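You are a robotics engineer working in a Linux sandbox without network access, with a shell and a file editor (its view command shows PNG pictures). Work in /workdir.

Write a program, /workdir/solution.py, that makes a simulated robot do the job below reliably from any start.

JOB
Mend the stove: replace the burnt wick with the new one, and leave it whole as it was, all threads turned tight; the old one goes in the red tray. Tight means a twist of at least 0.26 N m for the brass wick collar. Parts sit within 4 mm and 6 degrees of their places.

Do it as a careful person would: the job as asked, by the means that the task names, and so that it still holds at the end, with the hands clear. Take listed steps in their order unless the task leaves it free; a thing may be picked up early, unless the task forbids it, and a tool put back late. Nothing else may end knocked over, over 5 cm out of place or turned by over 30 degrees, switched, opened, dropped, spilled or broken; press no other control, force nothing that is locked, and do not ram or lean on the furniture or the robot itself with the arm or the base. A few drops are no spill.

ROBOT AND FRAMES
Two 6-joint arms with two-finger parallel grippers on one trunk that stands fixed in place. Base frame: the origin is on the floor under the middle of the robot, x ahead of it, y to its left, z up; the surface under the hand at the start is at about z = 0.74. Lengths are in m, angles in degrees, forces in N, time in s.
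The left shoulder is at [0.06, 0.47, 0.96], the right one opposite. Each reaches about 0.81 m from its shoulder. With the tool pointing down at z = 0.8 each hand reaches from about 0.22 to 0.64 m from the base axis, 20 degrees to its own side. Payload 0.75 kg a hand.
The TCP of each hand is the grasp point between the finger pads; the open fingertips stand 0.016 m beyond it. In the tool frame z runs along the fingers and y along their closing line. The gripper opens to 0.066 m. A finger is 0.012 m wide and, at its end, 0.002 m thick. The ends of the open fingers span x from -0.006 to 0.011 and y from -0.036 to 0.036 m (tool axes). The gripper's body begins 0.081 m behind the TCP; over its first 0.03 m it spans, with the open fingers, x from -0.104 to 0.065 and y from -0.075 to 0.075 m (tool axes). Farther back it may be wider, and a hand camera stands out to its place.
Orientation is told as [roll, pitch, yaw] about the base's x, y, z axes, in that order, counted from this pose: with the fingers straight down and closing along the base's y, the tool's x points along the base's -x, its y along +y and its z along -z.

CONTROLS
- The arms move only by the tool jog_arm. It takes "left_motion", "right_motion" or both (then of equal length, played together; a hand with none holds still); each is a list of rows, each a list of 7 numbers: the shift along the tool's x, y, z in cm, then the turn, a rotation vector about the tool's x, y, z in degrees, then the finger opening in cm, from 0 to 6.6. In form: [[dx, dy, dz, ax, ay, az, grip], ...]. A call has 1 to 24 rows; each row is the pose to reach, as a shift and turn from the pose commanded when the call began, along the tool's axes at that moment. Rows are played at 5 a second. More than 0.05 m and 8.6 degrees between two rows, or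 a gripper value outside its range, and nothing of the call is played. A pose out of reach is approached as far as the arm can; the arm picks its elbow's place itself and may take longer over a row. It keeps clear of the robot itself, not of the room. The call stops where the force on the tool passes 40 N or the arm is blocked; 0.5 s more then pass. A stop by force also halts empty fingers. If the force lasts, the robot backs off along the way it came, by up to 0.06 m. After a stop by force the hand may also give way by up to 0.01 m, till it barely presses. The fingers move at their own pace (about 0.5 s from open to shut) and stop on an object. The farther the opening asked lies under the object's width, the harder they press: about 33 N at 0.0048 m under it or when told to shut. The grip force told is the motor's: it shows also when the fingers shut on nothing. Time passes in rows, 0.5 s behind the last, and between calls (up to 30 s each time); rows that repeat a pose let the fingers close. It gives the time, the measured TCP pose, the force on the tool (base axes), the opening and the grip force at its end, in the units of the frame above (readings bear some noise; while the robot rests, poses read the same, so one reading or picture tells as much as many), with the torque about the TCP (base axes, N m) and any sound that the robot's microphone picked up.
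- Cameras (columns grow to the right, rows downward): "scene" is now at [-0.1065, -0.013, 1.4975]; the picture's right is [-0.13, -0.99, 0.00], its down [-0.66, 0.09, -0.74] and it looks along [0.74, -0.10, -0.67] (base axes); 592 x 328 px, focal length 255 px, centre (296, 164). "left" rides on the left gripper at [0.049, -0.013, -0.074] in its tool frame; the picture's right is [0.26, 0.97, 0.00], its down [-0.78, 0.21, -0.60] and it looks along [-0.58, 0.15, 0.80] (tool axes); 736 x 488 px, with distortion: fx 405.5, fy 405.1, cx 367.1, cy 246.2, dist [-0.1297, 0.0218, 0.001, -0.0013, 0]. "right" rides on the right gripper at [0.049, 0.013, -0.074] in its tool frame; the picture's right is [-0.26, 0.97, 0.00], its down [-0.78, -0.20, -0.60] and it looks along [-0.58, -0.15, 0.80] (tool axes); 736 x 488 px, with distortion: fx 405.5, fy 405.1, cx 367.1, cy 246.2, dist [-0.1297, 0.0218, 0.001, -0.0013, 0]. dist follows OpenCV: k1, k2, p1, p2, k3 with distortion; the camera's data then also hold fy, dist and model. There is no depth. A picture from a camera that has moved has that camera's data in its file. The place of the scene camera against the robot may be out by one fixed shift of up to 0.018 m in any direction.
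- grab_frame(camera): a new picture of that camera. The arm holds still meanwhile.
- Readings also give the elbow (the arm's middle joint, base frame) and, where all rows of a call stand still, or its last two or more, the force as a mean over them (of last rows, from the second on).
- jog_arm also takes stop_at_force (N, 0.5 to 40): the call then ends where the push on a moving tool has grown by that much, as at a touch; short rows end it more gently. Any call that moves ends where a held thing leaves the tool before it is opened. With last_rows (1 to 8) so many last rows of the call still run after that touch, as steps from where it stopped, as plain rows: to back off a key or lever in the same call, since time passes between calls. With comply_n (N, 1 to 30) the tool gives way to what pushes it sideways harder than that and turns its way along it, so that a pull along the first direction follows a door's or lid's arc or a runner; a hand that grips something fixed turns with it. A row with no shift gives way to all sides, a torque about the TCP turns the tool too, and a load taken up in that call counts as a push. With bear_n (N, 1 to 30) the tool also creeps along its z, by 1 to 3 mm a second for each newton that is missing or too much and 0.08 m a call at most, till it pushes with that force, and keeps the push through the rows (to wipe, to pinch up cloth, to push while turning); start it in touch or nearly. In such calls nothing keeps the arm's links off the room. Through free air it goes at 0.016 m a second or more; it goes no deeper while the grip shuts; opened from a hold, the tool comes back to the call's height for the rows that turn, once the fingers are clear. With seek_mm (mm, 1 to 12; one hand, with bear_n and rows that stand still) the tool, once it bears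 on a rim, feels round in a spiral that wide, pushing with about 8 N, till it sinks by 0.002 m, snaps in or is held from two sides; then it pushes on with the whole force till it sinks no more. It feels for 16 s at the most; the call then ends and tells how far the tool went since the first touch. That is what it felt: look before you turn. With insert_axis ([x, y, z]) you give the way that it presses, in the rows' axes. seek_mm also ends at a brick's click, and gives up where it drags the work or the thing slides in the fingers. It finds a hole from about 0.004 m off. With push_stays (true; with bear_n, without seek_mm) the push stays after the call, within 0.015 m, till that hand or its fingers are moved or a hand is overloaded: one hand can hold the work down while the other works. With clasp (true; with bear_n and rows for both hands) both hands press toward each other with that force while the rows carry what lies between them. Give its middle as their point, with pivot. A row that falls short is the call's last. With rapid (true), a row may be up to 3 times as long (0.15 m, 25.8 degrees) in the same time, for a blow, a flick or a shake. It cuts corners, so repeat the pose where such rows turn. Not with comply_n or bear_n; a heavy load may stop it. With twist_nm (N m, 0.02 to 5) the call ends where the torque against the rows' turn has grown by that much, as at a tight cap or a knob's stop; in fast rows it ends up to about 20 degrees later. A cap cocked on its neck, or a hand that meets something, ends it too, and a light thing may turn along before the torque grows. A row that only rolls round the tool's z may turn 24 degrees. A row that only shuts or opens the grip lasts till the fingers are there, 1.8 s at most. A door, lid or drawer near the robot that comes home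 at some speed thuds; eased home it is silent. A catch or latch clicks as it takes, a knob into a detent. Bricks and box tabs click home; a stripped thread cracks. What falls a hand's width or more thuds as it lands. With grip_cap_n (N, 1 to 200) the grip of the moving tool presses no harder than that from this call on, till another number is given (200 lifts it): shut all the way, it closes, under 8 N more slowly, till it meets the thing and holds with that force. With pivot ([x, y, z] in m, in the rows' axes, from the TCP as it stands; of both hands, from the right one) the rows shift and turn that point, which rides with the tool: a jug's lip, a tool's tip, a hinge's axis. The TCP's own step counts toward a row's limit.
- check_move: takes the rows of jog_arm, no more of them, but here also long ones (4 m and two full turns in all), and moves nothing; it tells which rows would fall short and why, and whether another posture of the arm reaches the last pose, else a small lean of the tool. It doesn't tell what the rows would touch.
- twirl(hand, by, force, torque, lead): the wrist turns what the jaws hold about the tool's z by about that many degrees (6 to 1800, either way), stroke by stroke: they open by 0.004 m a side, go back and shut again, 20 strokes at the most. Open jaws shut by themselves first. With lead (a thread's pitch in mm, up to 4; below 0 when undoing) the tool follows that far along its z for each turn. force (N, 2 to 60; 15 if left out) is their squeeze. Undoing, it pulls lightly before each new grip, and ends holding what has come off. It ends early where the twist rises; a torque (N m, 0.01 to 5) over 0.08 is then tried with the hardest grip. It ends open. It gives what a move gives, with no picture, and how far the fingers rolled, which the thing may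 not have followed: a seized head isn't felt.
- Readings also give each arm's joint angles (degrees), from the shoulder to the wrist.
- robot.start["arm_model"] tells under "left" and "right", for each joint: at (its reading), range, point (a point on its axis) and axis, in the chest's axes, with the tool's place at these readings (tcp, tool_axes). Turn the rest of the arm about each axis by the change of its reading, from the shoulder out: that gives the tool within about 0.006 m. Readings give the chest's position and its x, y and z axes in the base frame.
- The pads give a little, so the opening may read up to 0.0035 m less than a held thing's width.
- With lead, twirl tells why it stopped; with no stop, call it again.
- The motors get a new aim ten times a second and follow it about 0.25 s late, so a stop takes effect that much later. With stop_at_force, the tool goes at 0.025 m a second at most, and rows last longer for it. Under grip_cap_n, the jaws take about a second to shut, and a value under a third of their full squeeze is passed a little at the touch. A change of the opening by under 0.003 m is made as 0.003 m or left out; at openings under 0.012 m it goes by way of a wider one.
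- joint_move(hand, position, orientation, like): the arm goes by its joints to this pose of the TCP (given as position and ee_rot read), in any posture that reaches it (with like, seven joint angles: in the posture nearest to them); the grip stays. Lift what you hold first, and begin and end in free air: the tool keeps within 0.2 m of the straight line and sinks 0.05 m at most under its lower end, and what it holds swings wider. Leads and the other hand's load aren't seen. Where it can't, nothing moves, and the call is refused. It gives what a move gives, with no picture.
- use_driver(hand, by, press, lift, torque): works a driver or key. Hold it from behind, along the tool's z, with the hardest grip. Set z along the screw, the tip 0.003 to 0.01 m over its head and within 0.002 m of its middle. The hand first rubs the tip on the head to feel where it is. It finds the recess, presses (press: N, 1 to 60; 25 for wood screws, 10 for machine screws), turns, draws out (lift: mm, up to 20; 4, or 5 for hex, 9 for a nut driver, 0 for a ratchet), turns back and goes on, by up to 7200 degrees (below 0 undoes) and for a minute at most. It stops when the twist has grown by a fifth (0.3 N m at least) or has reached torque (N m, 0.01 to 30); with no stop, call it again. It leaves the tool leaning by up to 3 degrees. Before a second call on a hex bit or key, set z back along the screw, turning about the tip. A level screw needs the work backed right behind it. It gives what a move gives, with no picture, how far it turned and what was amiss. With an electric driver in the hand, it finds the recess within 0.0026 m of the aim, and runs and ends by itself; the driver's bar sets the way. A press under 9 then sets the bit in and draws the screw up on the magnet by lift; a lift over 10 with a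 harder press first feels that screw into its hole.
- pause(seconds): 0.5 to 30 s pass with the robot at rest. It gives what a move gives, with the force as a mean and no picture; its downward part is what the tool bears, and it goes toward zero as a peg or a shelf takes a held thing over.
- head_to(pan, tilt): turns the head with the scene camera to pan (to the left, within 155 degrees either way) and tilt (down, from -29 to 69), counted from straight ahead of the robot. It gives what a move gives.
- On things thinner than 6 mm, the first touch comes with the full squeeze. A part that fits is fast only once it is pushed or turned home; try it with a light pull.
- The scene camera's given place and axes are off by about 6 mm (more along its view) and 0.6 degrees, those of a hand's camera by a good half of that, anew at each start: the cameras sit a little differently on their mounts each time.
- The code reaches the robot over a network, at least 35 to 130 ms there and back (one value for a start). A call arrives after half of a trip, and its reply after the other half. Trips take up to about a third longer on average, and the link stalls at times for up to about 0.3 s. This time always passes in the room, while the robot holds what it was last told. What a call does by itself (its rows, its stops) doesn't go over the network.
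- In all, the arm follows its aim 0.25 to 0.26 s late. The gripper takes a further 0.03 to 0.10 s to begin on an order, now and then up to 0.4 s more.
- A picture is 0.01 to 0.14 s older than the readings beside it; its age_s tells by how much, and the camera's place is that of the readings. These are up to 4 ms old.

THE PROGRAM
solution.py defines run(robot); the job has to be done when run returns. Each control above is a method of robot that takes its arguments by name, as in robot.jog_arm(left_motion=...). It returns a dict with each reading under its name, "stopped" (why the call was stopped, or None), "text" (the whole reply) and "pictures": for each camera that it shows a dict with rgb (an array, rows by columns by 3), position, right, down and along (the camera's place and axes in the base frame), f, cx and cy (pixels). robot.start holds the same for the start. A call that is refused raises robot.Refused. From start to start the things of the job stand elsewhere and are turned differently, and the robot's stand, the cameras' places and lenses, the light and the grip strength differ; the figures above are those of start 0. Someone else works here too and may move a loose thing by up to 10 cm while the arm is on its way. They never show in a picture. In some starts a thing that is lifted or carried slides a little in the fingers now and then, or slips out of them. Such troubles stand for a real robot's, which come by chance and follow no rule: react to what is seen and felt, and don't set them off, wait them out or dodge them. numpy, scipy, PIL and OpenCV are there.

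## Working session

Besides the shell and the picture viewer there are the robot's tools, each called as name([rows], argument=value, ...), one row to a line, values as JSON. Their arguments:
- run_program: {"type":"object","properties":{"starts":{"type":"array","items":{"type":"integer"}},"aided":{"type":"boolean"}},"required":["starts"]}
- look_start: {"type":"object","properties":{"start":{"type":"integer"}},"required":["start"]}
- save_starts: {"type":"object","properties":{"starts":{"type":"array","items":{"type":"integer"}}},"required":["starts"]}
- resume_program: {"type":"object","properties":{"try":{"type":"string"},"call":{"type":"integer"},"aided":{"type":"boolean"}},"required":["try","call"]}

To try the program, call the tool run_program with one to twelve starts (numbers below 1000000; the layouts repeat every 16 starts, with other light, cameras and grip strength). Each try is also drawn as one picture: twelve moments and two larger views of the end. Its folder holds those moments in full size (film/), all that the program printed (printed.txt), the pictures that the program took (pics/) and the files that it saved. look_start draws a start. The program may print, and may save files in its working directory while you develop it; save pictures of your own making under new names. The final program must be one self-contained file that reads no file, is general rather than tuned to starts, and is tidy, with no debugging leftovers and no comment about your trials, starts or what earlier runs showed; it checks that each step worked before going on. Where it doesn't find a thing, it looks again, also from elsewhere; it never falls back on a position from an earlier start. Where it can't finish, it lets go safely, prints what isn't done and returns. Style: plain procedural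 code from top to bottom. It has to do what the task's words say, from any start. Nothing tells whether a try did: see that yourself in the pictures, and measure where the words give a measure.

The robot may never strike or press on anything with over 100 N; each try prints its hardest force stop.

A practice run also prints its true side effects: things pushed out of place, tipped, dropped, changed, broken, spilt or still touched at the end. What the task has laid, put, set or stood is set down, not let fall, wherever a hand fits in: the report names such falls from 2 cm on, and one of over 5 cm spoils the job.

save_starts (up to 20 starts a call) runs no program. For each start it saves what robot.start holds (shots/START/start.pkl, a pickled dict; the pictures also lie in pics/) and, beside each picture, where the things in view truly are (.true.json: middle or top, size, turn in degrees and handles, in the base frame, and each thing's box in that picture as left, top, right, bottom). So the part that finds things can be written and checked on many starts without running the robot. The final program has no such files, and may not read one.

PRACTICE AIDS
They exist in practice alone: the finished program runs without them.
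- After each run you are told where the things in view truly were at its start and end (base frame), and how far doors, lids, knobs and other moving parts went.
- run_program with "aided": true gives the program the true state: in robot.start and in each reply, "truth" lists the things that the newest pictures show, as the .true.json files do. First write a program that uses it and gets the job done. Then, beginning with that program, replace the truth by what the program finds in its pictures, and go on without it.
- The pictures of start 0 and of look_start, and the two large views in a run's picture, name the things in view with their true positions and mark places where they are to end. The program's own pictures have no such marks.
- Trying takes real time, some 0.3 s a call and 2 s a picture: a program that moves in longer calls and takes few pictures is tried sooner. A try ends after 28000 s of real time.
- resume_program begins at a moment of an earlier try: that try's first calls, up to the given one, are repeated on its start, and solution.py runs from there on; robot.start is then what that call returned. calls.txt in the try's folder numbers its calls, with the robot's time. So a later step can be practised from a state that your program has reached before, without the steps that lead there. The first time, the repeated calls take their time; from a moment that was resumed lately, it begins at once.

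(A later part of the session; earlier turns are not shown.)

```bash
cd /workdir && cat src/10_head.py src/20_vis.py
```

```text
"""Replaces the wick of a paraffin stove.

The stove and its parts are found by laying the edges of solid models on the camera pictures. The arm
is calibrated on the stove, and every grasp and every fit is aimed by a fresh look of the hand camera.
"""
from itertools import chain, compress, islice, product

import cv2
import numpy as np
from numpy.linalg import inv, norm
from scipy.ndimage import maximum_filter
from scipy.optimize import least_squares
from scipy.spatial import ConvexHull
from scipy.spatial.distance import cdist
from scipy.spatial.transform import Rotation


class Record:
    """A bundle of named values."""

    def __init__(self, **values):
        vars(self).update(values)


class Trouble(Exception):
    """A step that did not work and may be tried again."""


class GiveUp(Exception):
    """Something that keeps the job from being finished."""


world = Record()


# ---------------------------------------------------------------- poses

def pose(position=(0, 0, 0), turn=(0, 0, 0)):
    """4x4 pose from a position and a rotation (matrix, or rotation vector in degrees)."""
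    out = np.eye(4)
    turn = np.asarray(turn, float)
    out[:3, :3] = turn if turn.ndim == 2 else Rotation.from_rotvec(turn, degrees=True).as_matrix()
    out[:3, 3] = position
    return out


def apply(frame, points):
    return np.asarray(points, float) @ frame[:3, :3].T + frame[:3, 3]


def turn_of(frame):
    return Rotation.from_matrix(frame[:3, :3]).as_rotvec(degrees=True)


def unit(vectors):
    return vectors / (norm(vectors, axis=-1, keepdims=True) + 1e-12)


def raised(frame, height):
    return pose((0, 0, height)) @ frame


def backed(frame, distance):
    return frame @ pose((0, 0, -distance))


def spun(frame, degrees):
    return frame @ pose(turn=(0, 0, degrees))


def tilt_of(frame):
    return np.degrees(np.arccos(np.clip(frame[2, 2], -1, 1)))


def bearing(vector):
    return np.degrees(np.arctan2(vector[1], vector[0]))


def toward(degrees):
    return np.array([np.cos(np.radians(degrees)), np.sin(np.radians(degrees)), 0])


def turn_about(axis, start, end):
    """Degrees about axis from a direction at right angles to it toward another."""
    return np.degrees(np.arctan2(np.cross(start, end) @ axis, start @ end))


def square(count):
    """The points of a square grid, from -count to count."""
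    line = np.arange(-count, count + 1.0)
    return np.stack([*np.meshgrid(line, line), np.zeros((len(line),) * 2)], -1)


def gap_between(frame, goal):
    """Shift (m) and turn (degrees) that take frame to goal, in the base's axes."""
    return goal[:3, 3] - frame[:3, 3], turn_of(goal @ inv(frame))


# ---------------------------------------------------------------- solids

COLOURS = dict(table=(135, 135, 135), green=(78, 145, 112), cream=(200, 190, 160), black=(26, 26, 28),
               brass=(165, 120, 40), steel=(125, 125, 128), iron=(95, 88, 85), white=(250, 245, 235),
               red=(150, 25, 20), brown=(85, 50, 30), beige=(135, 128, 108), slate=(60, 58, 64), pit=(20, 18, 15),
               unknown=(np.nan,) * 3)


def turned(*profile, at=np.eye(4)):
    """Solid of revolution from (radius mm, height mm, colour of the face up to the next point)."""
    points = np.array([p[:2] for p in profile], float) / 1000
    step, level = np.diff(points, axis=0), (points[:, 1].min() + points[:, 1].max()) / 2
    return dict(at=at, points=points, normals=unit(np.c_[step[:, 1], -step[:, 0]]),
                middle=(0, 0, level), size=norm(points - (0, level), axis=1).max(),
                colours=np.array([COLOURS[p[2]] for p in profile[:-1]], float))


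def hull(corners, colour, at=np.eye(4)):
    """Convex solid from its corners in mm."""
    shape = ConvexHull(np.array(corners, float) / 1000)
    edges = sorted(tuple(np.intersect1d(shape.simplices[a], shape.simplices[b]))
                   for a in range(len(shape.simplices)) for b in shape.neighbors[a]
                   if a < b and shape.equations[a, :3] @ shape.equations[b, :3] < 0.99)
    middle = shape.points.mean(0)
    return dict(at=at, planes=np.unique(shape.equations.round(7), axis=0), edges=shape.points[np.array(edges)],
                middle=middle, size=norm(shape.points - middle, axis=1).max(), colour=np.array(COLOURS[colour], float))


def box(xs, ys, zs, colour, at=np.eye(4)):
    return hull([(x, y, z) for x in xs for y in ys for z in zs], colour, at)


def panel(radius, outline, colour):
    """A patch on the -x side of an upright cylinder, from the (degrees, height) of one half's corners."""
    return hull([r * toward(180 + side * angle) + (0, 0, z)
                 for angle, z in outline for side in (1, -1) for r in (radius, radius - 3)], colour)


def moved(frame, solids):
    return [dict(solid, at=frame @ solid['at']) for solid in solids]


def hit_turned(solid, eye, rays):
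    """Depth, normal and colour where rays meet a solid of revolution, in its own frame."""
    (r0, z0), (r1, z1) = solid['points'][:-1].T, solid['points'][1:].T
    dx, dy, dz = rays.T[:, :, None]
    flat = np.abs(z1 - z0) < 1e-6
    slope = (r1 - r0) / np.where(flat, 1, z1 - z0)
    reach = r0 + slope * (eye[2] - z0)
    a = dx * dx + dy * dy - (slope * dz) ** 2
    b = eye[0] * dx + eye[1] * dy - reach * slope * dz
    c = eye[0] ** 2 + eye[1] ** 2 - reach ** 2
    with np.errstate(invalid='ignore', divide='ignore'):
        root = np.sqrt(b * b - a * c)
        depths = np.full(a.shape, np.inf)
        for t in ((-b - root) / a, (-b + root) / a):
            z = eye[2] + t * dz
            depths = np.where(~flat & (t > 0) & (t < depths) & ((z - z0) * (z - z1) <= 0), t, depths)
        t = (z0 - eye[2]) / dz
        r = np.hypot(eye[0] + t * dx, eye[1] + t * dy)
        depths = np.where(flat & (t > 0) & ((r - r0) * (r - r1) <= 0), t, depths)
    face, depth = depths.argmin(1), depths.min(1)
    outward = unit((eye + np.minimum(depth, 9)[:, None] * rays)[:, :2])
    normals = solid['normals'][face]
    return depth, np.c_[outward * normals[:, :1], normals[:, 1]], solid['colours'][face]


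def hit_hull(solid, eye, rays):
    """Depth, normal and colour where rays meet a convex solid, in its own frame."""
    planes = solid['planes']
    rate = rays @ planes[:, :3].T
    t = -(planes[:, :3] @ eye + planes[:, 3]) / np.where(np.abs(rate) < 1e-9, 1e-9, rate)
    entries = np.where(rate < 0, t, -np.inf)
    enter, leave = entries.max(1), np.where(rate >= 0, t, np.inf).min(1)
    depth = np.where((enter < leave) & (leave > 0), np.maximum(enter, 0), np.inf)
    return depth, planes[entries.argmax(1), :3], np.tile(solid['colour'], (len(rays), 1))


def cast(solids, rays, up):
    """Depth and shaded colour seen along rays; solids, rays and up are in the camera's frame."""
    depth = np.full(len(rays), np.inf)
    colour = np.tile(np.array(COLOURS['table'], float), (len(rays), 1))
    directions = unit(rays)
    for solid in solids:
        axes, middle = solid['at'][:3, :3], apply(solid['at'], solid['middle'])
        near = np.flatnonzero(middle @ middle - (directions @ middle) ** 2 < solid['size'] ** 2)
        if len(near):
            hit = hit_turned if 'points' in solid else hit_hull
            d, normals, c = hit(solid, -solid['at'][:3, 3] @ axes, rays[near] @ axes)
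            nearer = d < depth[near]
            depth[near[nearer]] = d[nearer]
            colour[near[nearer]] = (c * (0.65 + 0.35 * (normals @ (up @ axes)))[:, None])[nearer]
    return depth, colour


def edge_points(solid, spacing):
    """Points and tangents on a solid's creases and outline, about `spacing` radians of view apart."""
    frame = solid['at']
    eye = -frame[:3, 3] @ frame[:3, :3]
    points, tangents, lines = [], [], list(solid.get('edges', []))
    if 'points' in solid:
        for r, z in dict.fromkeys(map(tuple, solid['points'])):
            if r > 0:
                count = int(np.clip(2 * np.pi * r / (spacing * norm(eye - (0, 0, z))), 16, 200))
                angle = np.arange(count) * 2 * np.pi / count
                points.append(np.c_[r * np.cos(angle), r * np.sin(angle), np.full(count, z)])
                tangents.append(np.c_[-np.sin(angle), np.cos(angle), np.zeros(count)])
        for (r0, z0), (r1, z1), (nr, nz) in zip(solid['points'], solid['points'][1:], solid['normals']):
            cosine = (nr * r0 + nz * (z0 - eye[2])) / (nr * norm(eye[:2]) + 1e-12)
            if abs(cosine) < 1:
                for angle in np.arctan2(eye[1], eye[0]) + np.array([-1, 1]) * np.arccos(cosine):
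                    lines.append(np.array([[r * np.cos(angle), r * np.sin(angle), z] for r, z in ((r0, z0), (r1, z1))]))
    for a, b in lines:
        across = norm(np.cross(unit(a - eye), unit(b - eye)))
        count = int(round(across / spacing))
        if count:
            points.append(a + (b - a) * ((np.arange(count) + 0.5) / count)[:, None])
            tangents.append(np.tile(unit(b - a), (count, 1)))
    if not points:
        return np.zeros((0, 3)), np.zeros((0, 3))
    return apply(frame, np.vstack(points)), np.vstack(tangents) @ frame[:3, :3].T


# ---------------------------------------------------------------- pictures

OPPONENT = np.array([[1 / 3, 1 / 3, 1 / 3], [-1.2, 1.2, 0], [0.6, 0.6, -1.2]])


def prepare(picture):
    """Adds the lens data and colour gradients that edge fitting needs."""
    rgb = np.asarray(picture['rgb'], np.float32)
    view = dict(rgb=rgb, focal=np.array([picture['f'], picture.get('fy', picture['f'])]),
                centre=np.array([picture['cx'], picture['cy']]), dist=np.array(picture.get('dist', np.zeros(5)), float))
    light = cv2.GaussianBlur(rgb.mean(2), (0, 0), 8)[..., None] + 0.25 * np.percentile(rgb, 75)
    for name, blur in (('fine', 0.9), ('coarse', 2.2)):
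        smooth = cv2.GaussianBlur(rgb, (0, 0), blur) @ OPPONENT.T.astype(np.float32)
        view[name] = [g * (2.5 * blur + 1) / light for g in np.gradient(smooth, axis=(1, 0))]
    return view


def project(view, points):
    xy = points[..., :2] / np.maximum(points[..., 2:], 1e-3)
    x, y = xy[..., 0], xy[..., 1]
    k1, k2, p1, p2, k3 = view['dist']
    rr = np.minimum(x * x + y * y, 2.5)
    radial = 1 + rr * (k1 + rr * (k2 + rr * k3))
    bent = np.stack([x * radial + 2 * p1 * x * y + p2 * (rr + 2 * x * x),
                     y * radial + 2 * p2 * x * y + p1 * (rr + 2 * y * y)], -1)
    return bent * view['focal'] + view['centre']


def in_picture(view, pixels, margin=3):
    height, width = view['rgb'].shape[:2]
    return ((pixels > margin) & (pixels < np.array([width, height]) - 1 - margin)).all(-1)


def visible_edges(view, solids, others, up, gap=7):
    """The edge points of solids that should show: 3D point, normal in the picture, expected colour step."""
    found = [edge_points(solid, gap / view['focal'][0]) for solid in solids]
    points, tangents = (np.vstack(part) for part in zip(*found))
    pixels = project(view, points)
    keep = in_picture(view, pixels) & (points[:, 2] > 0.02)
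    points, tangents, pixels = points[keep], tangents[keep], pixels[keep]
    normals = unit(project(view, points + 1e-4 * tangents) - pixels) @ [[0, 1], [-1, 0]]
    rays = points / points[:, 2:]
    aside = np.c_[normals * np.minimum(1.2 / view['focal'], 0.0012 / points[:, 2:]), np.zeros(len(points))]
    keep = cast(solids + others, rays, up)[0] > points[:, 2] - 0.0015
    points, normals, rays, aside = points[keep], normals[keep], rays[keep], aside[keep]
    colour = cast(solids + others, np.vstack([rays + aside, rays - aside]), up)[1].reshape(2, -1, 3)
    step = (colour[0] - colour[1]) @ OPPONENT.T / (colour.mean((0, 2)) + 35)[:, None]
    keep = norm(step, axis=1) > 0.2
    return points[keep], normals[keep], unit(step[keep])


def response(view, scale, pixels, normals, steps):
    """How strongly the picture shows the expected colour step across each edge point (rows) at its pixels."""
    x, y = np.ascontiguousarray(np.moveaxis(pixels, -1, 0), np.float32)
    gx, gy = ((cv2.remap(g, x, y, cv2.INTER_LINEAR) * steps[:, None]).sum(-1) for g in view[scale])
    across = gx * normals[:, :1] + gy * normals[:, 1:]
    along = gy * normals[:, :1] - gx * normals[:, 1:]
    return across - 0.7 * np.abs(along)


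def freedoms(frame, shifts, turns):
    """One-sigma displacements (m, degrees) along and about a frame's axes, as twists."""
    axes, origin = frame[:3, :3].T, frame[:3, 3]
    twists = [np.r_[s * axis, 0, 0, 0] for s, axis in zip(np.broadcast_to(shifts, 3), axes) if s]
    twists += [np.radians(s) * np.r_[np.cross(origin, axis), axis]
               for s, axis in zip(np.broadcast_to(turns, 3), axes) if s]
    return np.array(twists).reshape(-1, 6)


def displacement(free, amounts, pivot):
    """The rigid motion that these amounts of the freedoms make, exact at the pivot."""
    twist = amounts @ free
    turn = Rotation.from_rotvec(twist[3:]).as_matrix()
    return pose(pivot + twist[:3] + np.cross(twist[3:], pivot) - turn @ pivot, turn)


def image_motion(view, points, free):
    """Pixels that each point moves per unit of each freedom."""
    shifted = points + 1e-3 * (free[:, None, :3] + np.cross(free[:, None, 3:], points))
    return np.moveaxis(project(view, shifted) - project(view, points), 0, -1) * 1e3


def refine(view, solids, others, up, free, pivot, amounts, reaches):
    """Pulls the model's edges onto the picture's; gives the amounts, the share that matched and its count."""
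    share, count, spread = 0.0, 0, np.eye(len(free))
    for reach in reaches:
        motion = displacement(free, amounts, pivot)
        points, normals, steps = visible_edges(view, moved(motion, solids), others, up)
        if len(points) < 8:
            return amounts, 0.0, 0, spread
        offsets = np.linspace(-reach, reach, 2 * int(max(2 * reach, 6)) + 1)
        pixels = project(view, points)
        profile = response(view, 'coarse' if reach > 7 else 'fine',
                           pixels[:, None] + offsets[:, None] * normals[:, None], normals, steps)
        peaks = np.where((profile[:, 1:-1] >= profile[:, :-2]) & (profile[:, 1:-1] > profile[:, 2:]), profile[:, 1:-1], 0)
        best = (np.sqrt(np.maximum(peaks, 0)) * np.exp(-0.5 * (offsets[1:-1] / reach) ** 2)).argmax(1)
        rows = np.arange(len(points))
        before, at, after = (profile[rows, best + k] for k in range(3))
        between = np.clip(0.5 * (before - after) / np.minimum(before - 2 * at + after, -1e-6), -1, 1)
        miss = offsets[best + 1] + between * (offsets[1] - offsets[0])
        strength = np.clip((peaks[rows, best] - 0.03) / 0.15, 0, 1)
        slopes = np.einsum('nak,na->nk', image_motion(view, points, free), normals)
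        change, width = np.zeros(len(free)), max(0.6, reach / 4)
        for _ in range(6):
            weights = strength / (1 + ((miss - slopes @ change) / width) ** 2) ** 2 / (2 * width) ** 2
            spread = inv(slopes.T @ (weights[:, None] * slopes) + np.eye(len(free)))
            change = spread @ (slopes.T @ (weights * miss) - amounts)
        amounts = amounts + change
        matched = strength * np.exp(-0.5 * ((miss - slopes @ change) / 1.0) ** 2)
        share, count = matched.mean(), matched.sum()
    return amounts, share, count, spread


def fit(view, solids, others, up, free, pivot, tries=3):
    """The displacement within the freedoms that lays the solids on the picture (all in the camera's frame)."""
    points, normals, steps = visible_edges(view, solids, others, up)
    if len(points) < 8:
        return dict(motion=np.eye(4), share=0.0, count=0, amounts=np.zeros(len(free)))
    pick = np.linspace(0, len(points) - 1, min(len(points), 250)).astype(int)
    points, normals, steps = points[pick], normals[pick], steps[pick]
    slopes = image_motion(view, points, free)
    drift = slopes.mean(0)
    scatter = drift @ drift.T + np.eye(2)
    span = np.clip(3 * np.sqrt(np.diag(scatter)), 3, 110)
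    grid = np.stack(np.meshgrid(*(np.arange(-(s // 3), s // 3 + 1) * 3 for s in span)), -1)
    shifts = grid.reshape(-1, 2)
    guesses = shifts @ inv(scatter) @ drift
    pixels = project(view, points)[:, None] + np.einsum('nak,gk->nga', slopes, guesses)
    scores = np.tanh(response(view, 'coarse', pixels, normals, steps) / 0.2).mean(0)
    scores = (scores - 0.004 * (guesses ** 2).sum(1)).reshape(grid.shape[:2])
    tops = np.flatnonzero(scores == maximum_filter(scores, 3))
    results = [refine(view, solids, others, up, free, pivot, guesses[k], (10, 7, 4))
               for k in tops[np.argsort(-scores.ravel()[tops])][:tries]]
    amounts = max(results, key=lambda r: r[1] - 0.002 * r[0] @ r[0])[0]
    amounts, share, count, spread = refine(view, solids, others, up, free, pivot, amounts, (5, 3, 2.5, 2))
    return dict(motion=displacement(free, amounts, pivot), share=share, count=count, amounts=amounts, spread=spread)
```

```bash
cd /workdir && cat src/30_things.py src/40_kin.py
```

```text
# ---------------------------------------------------------------- the things of the job

# Shapes are in mm, with z up from the tank's foot as the stove stands whole.
TANK = [turned((80, 9, 'green'), (86, 12, 'cream'), (86, 16, 'green'), (85, 17, 'green'), (85, 45, 'green'),
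               (81.3, 52, 'green'), (74, 55, 'green'), (63.7, 55, 'green'), (63.7, 63, 'green'), (0, 63)),
        turned((0, 105.3, 'brass'), (10.8, 105.3, 'brass'), (10.8, 109.3, 'brass'), (0, 109.3),
               at=pose((0, 0, 0.0384), (0, -90, 0))),
        turned((0, -7.5, 'brass'), (11.8, -7.5, 'brass'), (11.8, 0, 'brass'), (0, 0),
               at=pose(turn=(0, 0, -55.2)) @ pose((-0.0983, 0, 0.0467), (0, -60, 0)))]
TUBE = [turned((25.4, 63, 'brass'), (25.4, 73.3, 'brass'), (24, 75, 'brass'), (15.3, 75, 'brass'),
               (15.3, 115.3, 'brass'), (12.7, 118, 'brass'), (10, 118, 'brass'), (8.4, 116.5, 'pit'),
               (8.4, 90, 'pit'), (0, 90))]
OLD_WICK = [turned((23.6, 75, 'steel'), (23.6, 80.3, 'steel'), (19.8, 80.3, 'brown'), (19.8, 111.3, 'black'),
                   (19.8, 121, 'black'), (16.3, 121, 'black'), (16.3, 75, 'steel'), (23.6, 75))]
NEW_WICK = [turned((23.6, 75, 'iron'), (23.6, 80.3, 'steel'), (19.9, 80.3, 'white'), (19.9, 121, 'white'),
                   (16.3, 121, 'iron'), (16.3, 75, 'steel'), (23.6, 75))]
COLLAR = [turned((29, 64, 'brass'), (29, 85, 'brass'), (24.2, 85.8, 'brass'), (24.2, 115, 'brass'),
                 (20.9, 115, 'brown'), (20.9, 82, 'brown'), (26, 82, 'brown'), (26, 64, 'brass'), (29, 64))]
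SPREADER = [turned((0, 100.3, 'iron'), (7.4, 100.3, 'iron'), (7.4, 118, 'iron'), (13.4, 118, 'black'),
                   (13.4, 131, 'iron'), (22.5, 131, 'iron'), (22.5, 138, 'iron'), (12, 139.4, 'iron'), (0, 140))]
CONE = [turned((40, 63, 'steel'), (29, 120, 'steel'), (29.1, 145.3, 'steel'), (17.8, 145.3, 'pit'),
               (17.8, 143, 'pit'), (27, 143, 'pit'), (27, 120, 'pit'), (31, 67, 'steel'), (31, 63, 'steel'), (40, 63))]
CHIMNEY = [turned((69.1, 56, 'green'), (69.1, 61.2, 'cream'), (69.1, 141.6, 'green'), (69.1, 146.2, 'cream'),
                  (69.1, 152, 'cream'), (37, 152, 'black'), (37, 163, 'black'), (33.5, 163, 'unknown'),
                  (33.5, 150, 'unknown'), (0, 150, 'unknown'), (33.5, 150, 'beige'), (66, 150, 'cream'),
                  (66, 56, 'cream'), (69.1, 56))] + [
    box((-6.8, 6.8), (side * 66, side * 101.1), (107, 126.7), 'black') for side in (1, -1)] + [
    panel(70.0, [(21, 96), (21, 120), (15, 88), (15, 128), (5, 88), (5, 128)], 'brass'),
    panel(70.5, [(17.3, 98), (17.3, 118), (13, 92), (13, 124), (4.5, 92), (4.5, 124)], 'black')]
PLATE = [turned((38.4, 152, 'green'), (82, 152, 'green'), (82, 172, 'green'), (76.1, 172, 'unknown'),
                (76.1, 159.4, 'unknown'), (72, 159.4, 'green'), (38.4, 159.4, 'green'), (38.4, 152))]
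REST = [turned((75.6, 159, 'black'), (75.6, 165.4, 'slate'), (65, 165.4, 'black'), (65, 159))] + [
    box((19.3, 74.2), (-3.8, 3.8), (165.4, 186.4), 'black', pose(turn=(0, 0, 45 + 90 * k))) for k in range(4)]
TRAY = [hull([(sx * (half - cut), sy * (half - 6 + cut), z) for half, z in ((51, 0), (55, 30)) for cut in (0, 6)
              for sx in (1, -1) for sy in (1, -1)], 'red')]


def new_thing(name, solids, foot, top, radius, period=0, floor=0):
    """A thing with its frame in the middle of its foot; it looks the same after `period` degrees (0: round)."""
    solids = moved(pose((0, 0, -foot / 1000)), solids)
    edges = [edge_points(solid, 0.004)[0] - (0, 0, 2) for solid in moved(pose((0, 0, 2)), solids)]
    return Record(name=name, solids=solids, points=np.vstack([np.zeros((1, 3))] + edges), seat=foot / 1000,
                  height=(top - foot) / 1000, radius=radius / 1000, period=period, floor=floor / 1000,
                  frame=np.eye(4), known=False, fallen=False, on=None, guide=None)


def new_hold(height, width, opening, out=0, wall=False, leans=(10, 20, 30, 38, 45, 52), tilt=0, margin=0):
    """A way to take a part: at `height` mm and `out` mm from its axis, where it is `width` mm thick.

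    The fingers open to `opening` cm; on a `wall` they close along the radius, or on the ends at a `tilt` of 90.
    The hand may lean about their closing line by one of `leans`, and keeps `margin` mm off other things.
    """
    return Record(height=height / 1000, width=width / 1000, opening=opening, out=out / 1000, wall=wall, tilt=tilt,
                  leans=(0, 20, -20, 35, -35, 50, -50) if wall else leans, margin=margin / 1000)


def lying_holds(height, width, opening, middle=None, length=None):
    """Last resorts for shifting a round part that lies awkwardly: from any side across it, or by its two ends."""
    across = new_hold(height, width, opening, leans=(90, 70, 110, 52, 128, 35, 145), margin=-4)
    ends = [new_hold(middle, length, length / 10 + 1.4, wall=True, tilt=90, margin=-4)] if length else []
    return [across] + ends


def new_part(thing, guide, entry, top, foot, lying=(), squeeze=200):
    """Adds its holds, and the guide that centres it from `entry` mm above its seat."""
    vars(thing).update(guide=guide, entry=entry / 1000, top=top, foot=foot, lying=lying, squeeze=squeeze)
    return thing


def describe_things():
    w, steep = world, (0, 10, 20, 30, 38, 45, 52)
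    w.tank = new_thing('tank', TANK, 0, 63, 110, period=360)
    w.tube = new_thing('wick tube', TUBE, 63, 118, 26)
    w.tray = new_thing('red tray', TRAY, 0, 30, 74, period=90, floor=4)
    w.old_wick, w.new_wick = (
        new_part(new_thing(name, solids, 75, 121, 24), w.tank, 43, new_hold(113, 38.6, 5.8),
                 new_hold(78, 43.5, 6.4, leans=steep + (70, 90)), lying_holds(78, 43.5, 6.0, 98, 45), squeeze=20)
        for name, solids in (('burnt wick', OLD_WICK), ('new wick', NEW_WICK)))
    w.collar = new_part(new_thing('wick collar', COLLAR, 64, 115, 29), w.tank, 33,
                        new_hold(106, 46.3, 6.4, leans=steep), new_hold(70, 57, 6.6, leans=steep + (70, 90)),
                        lying_holds(74, 57, 6.6, 89.5, 50))
    w.spreader = new_part(new_thing('flame spreader', SPREADER, 100.3, 140, 23), w.tank, 18,
                          new_hold(139, 43.7, 6.2), new_hold(101, 13.6, 4.0, leans=steep), lying_holds(135, 43.7, 5.8))
    w.cone = new_part(new_thing('burner cone', CONE, 63, 145.3, 40), w.tank, 20,
                      new_hold(140, 56.6, 6.6, leans=(15, 25, 35, 45, 52)),
                      new_hold(58, 8.5, 3.2, out=35.5, wall=True), lying_holds(136, 56.6, 6.6), squeeze=20)
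    w.chimney = new_part(new_thing('chimney', CHIMNEY, 56, 163, 102, period=360), w.tank, 7,
                         new_hold(169, 3.7, 3.0, out=35, wall=True), new_hold(64, 3.1, 3.0, out=67.5, wall=True))
    w.plate = new_part(new_thing('top plate', PLATE, 152, 172, 82), w.chimney, 11,
                       new_hold(177, 5.1, 3.0, out=79, wall=True), new_hold(152.5, 43, 6.2, out=60.2, wall=True))
    w.rest = new_part(new_thing('pan rest', REST, 159, 187, 75, period=90), w.plate, 13,
                      new_hold(184, 7.7, 3.0, out=32, leans=steep[:4]), new_hold(167, 7.7, 3.0, out=32, leans=steep[:4]))
    w.covers = [w.spreader, w.cone, w.chimney, w.plate, w.rest]
    w.things = [w.tank, w.tube, w.tray, w.old_wick, w.new_wick, w.collar] + w.covers
    for part in [w.tube, w.old_wick, w.collar] + w.covers:
        part.on, part.frame, part.known = part.guide or w.tank, pose((0, 0, part.seat)), True


def root(thing):
    """The thing at the bottom of the pile that a thing belongs to."""
    return thing if thing.on is None else root(thing.on)


def pile(thing):
    """A thing and all that rests on it."""
    return [thing] + [rider for other in world.things if other.on is thing for rider in pile(other)]


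def pile_solids(thing):
    return [solid for other in pile(thing) for solid in moved(inv(thing.frame) @ other.frame, other.solids)]


def shift_pile(thing, frame):
    """Notes a new pose for a thing, taking along what rests on it."""
    motion = frame @ inv(thing.frame)
    for other in pile(thing):
        other.frame = motion @ other.frame


def middle_of(thing):
    return apply(thing.frame, (0, 0, thing.height / 2))


def top_of(thing):
    """The height of the pile on an upright thing."""
    return max(other.frame[2, 3] + other.height for other in pile(thing))


def extent(thing, frame):
    """The upright cylinder round a thing in this pose: x, y, radius and bottom."""
    x, y, z = apply(frame, (0, 0, thing.height / 2))
    along, across = abs(frame[2, 2]), norm(frame[:2, 2])
    return x, y, np.hypot(thing.radius, across * thing.height / 2), z - along * thing.height / 2 - across * thing.radius


def holder(thing):
    return next((arm for arm in world.arms.values() if arm.held is thing), None)


def obstacles(without=None):
    """Points on the edges of the things that are in no hand; a lost thing is spread over where it may be."""
    clouds = []
    for thing in world.things:
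        if thing is not without and not holder(thing):
            points = apply(thing.frame, thing.points)
            clouds.append(points if root(thing).known else (points[::7, None, None] + 0.045 * square(2)).reshape(-1, 3))
    return np.vstack(clouds)


def overlap(part, frame, around, margin=0.006):
    """How far a part at frame must rise to be above the table and the points that lie within margin of it."""
    x, y, radius, bottom = extent(part, frame)
    return around[norm(around[:, :2] - (x, y), axis=1) < radius + margin, 2].max(initial=world.table) - bottom


def lose(thing, fallen):
    """Notes that a thing is not where it was thought to be."""
    thing.known, thing.fallen, thing.on = False, fallen, None


# ---------------------------------------------------------------- arm model

STRAIGHT_ELBOW = 13.0
ARM_LENGTH = 0.606      # from the shoulder to the wrist


def arm_links(start, hand):
    """The six joints' axes and the tool's pose at one set of joint angles, in the base frame."""
    model = start['arm_model'][hand]
    chest = pose(start['chest position'], Rotation.from_matrix(np.transpose(start['chest axes'])).as_matrix())
    real = [k for k, axis in enumerate(model['axis']) if norm(axis) > 0.5]
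    tcp = pose(model['tcp'], Rotation.from_matrix(np.transpose(model['tool_axes'])).as_matrix())
    return dict(real=real, at=np.array(model['at'])[real], range=np.array(model['range'])[real],
                points=apply(chest, np.array(model['point'])[real]),
                axes=unit(np.array(model['axis'])[real]) @ chest[:3, :3].T, tool=chest @ tcp)


def forward(links, angles):
    """The tool's pose at these joint angles, with each joint's point and axis there."""
    turns = Rotation.from_rotvec(links['axes'] * (angles - links['at'])[:, None], degrees=True).as_matrix()
    frame, points, axes = np.eye(4), [], []
    for point, axis, turn in zip(links['points'], links['axes'], turns):
        points.append(apply(frame, point))
        axes.append(frame[:3, :3] @ axis)
        frame = frame @ pose(point - turn @ point, turn)
    return frame @ links['tool'], np.array(points), np.array(axes)


def inverse(links, goal, angles):
    """Joint angles near the given ones that put the tool at goal; None if there are none."""
    angles = np.array(angles, float)
    for _ in range(30):
        frame, points, axes = forward(links, angles)
        shift, turn = gap_between(frame, goal)
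        if norm(shift) < 2e-5 and norm(turn) < 0.01:
            return angles
        slopes = np.c_[np.cross(axes, frame[:3, 3] - points), 0.2 * axes].T
        step = np.degrees(np.linalg.solve(slopes.T @ slopes + 1e-6 * np.eye(6),
                                          slopes.T @ np.r_[shift, 0.2 * np.radians(turn)]))
        angles += step * min(1, 15 / np.abs(step).max())
        angles[2] = max(angles[2], STRAIGHT_ELBOW)
    return None
```

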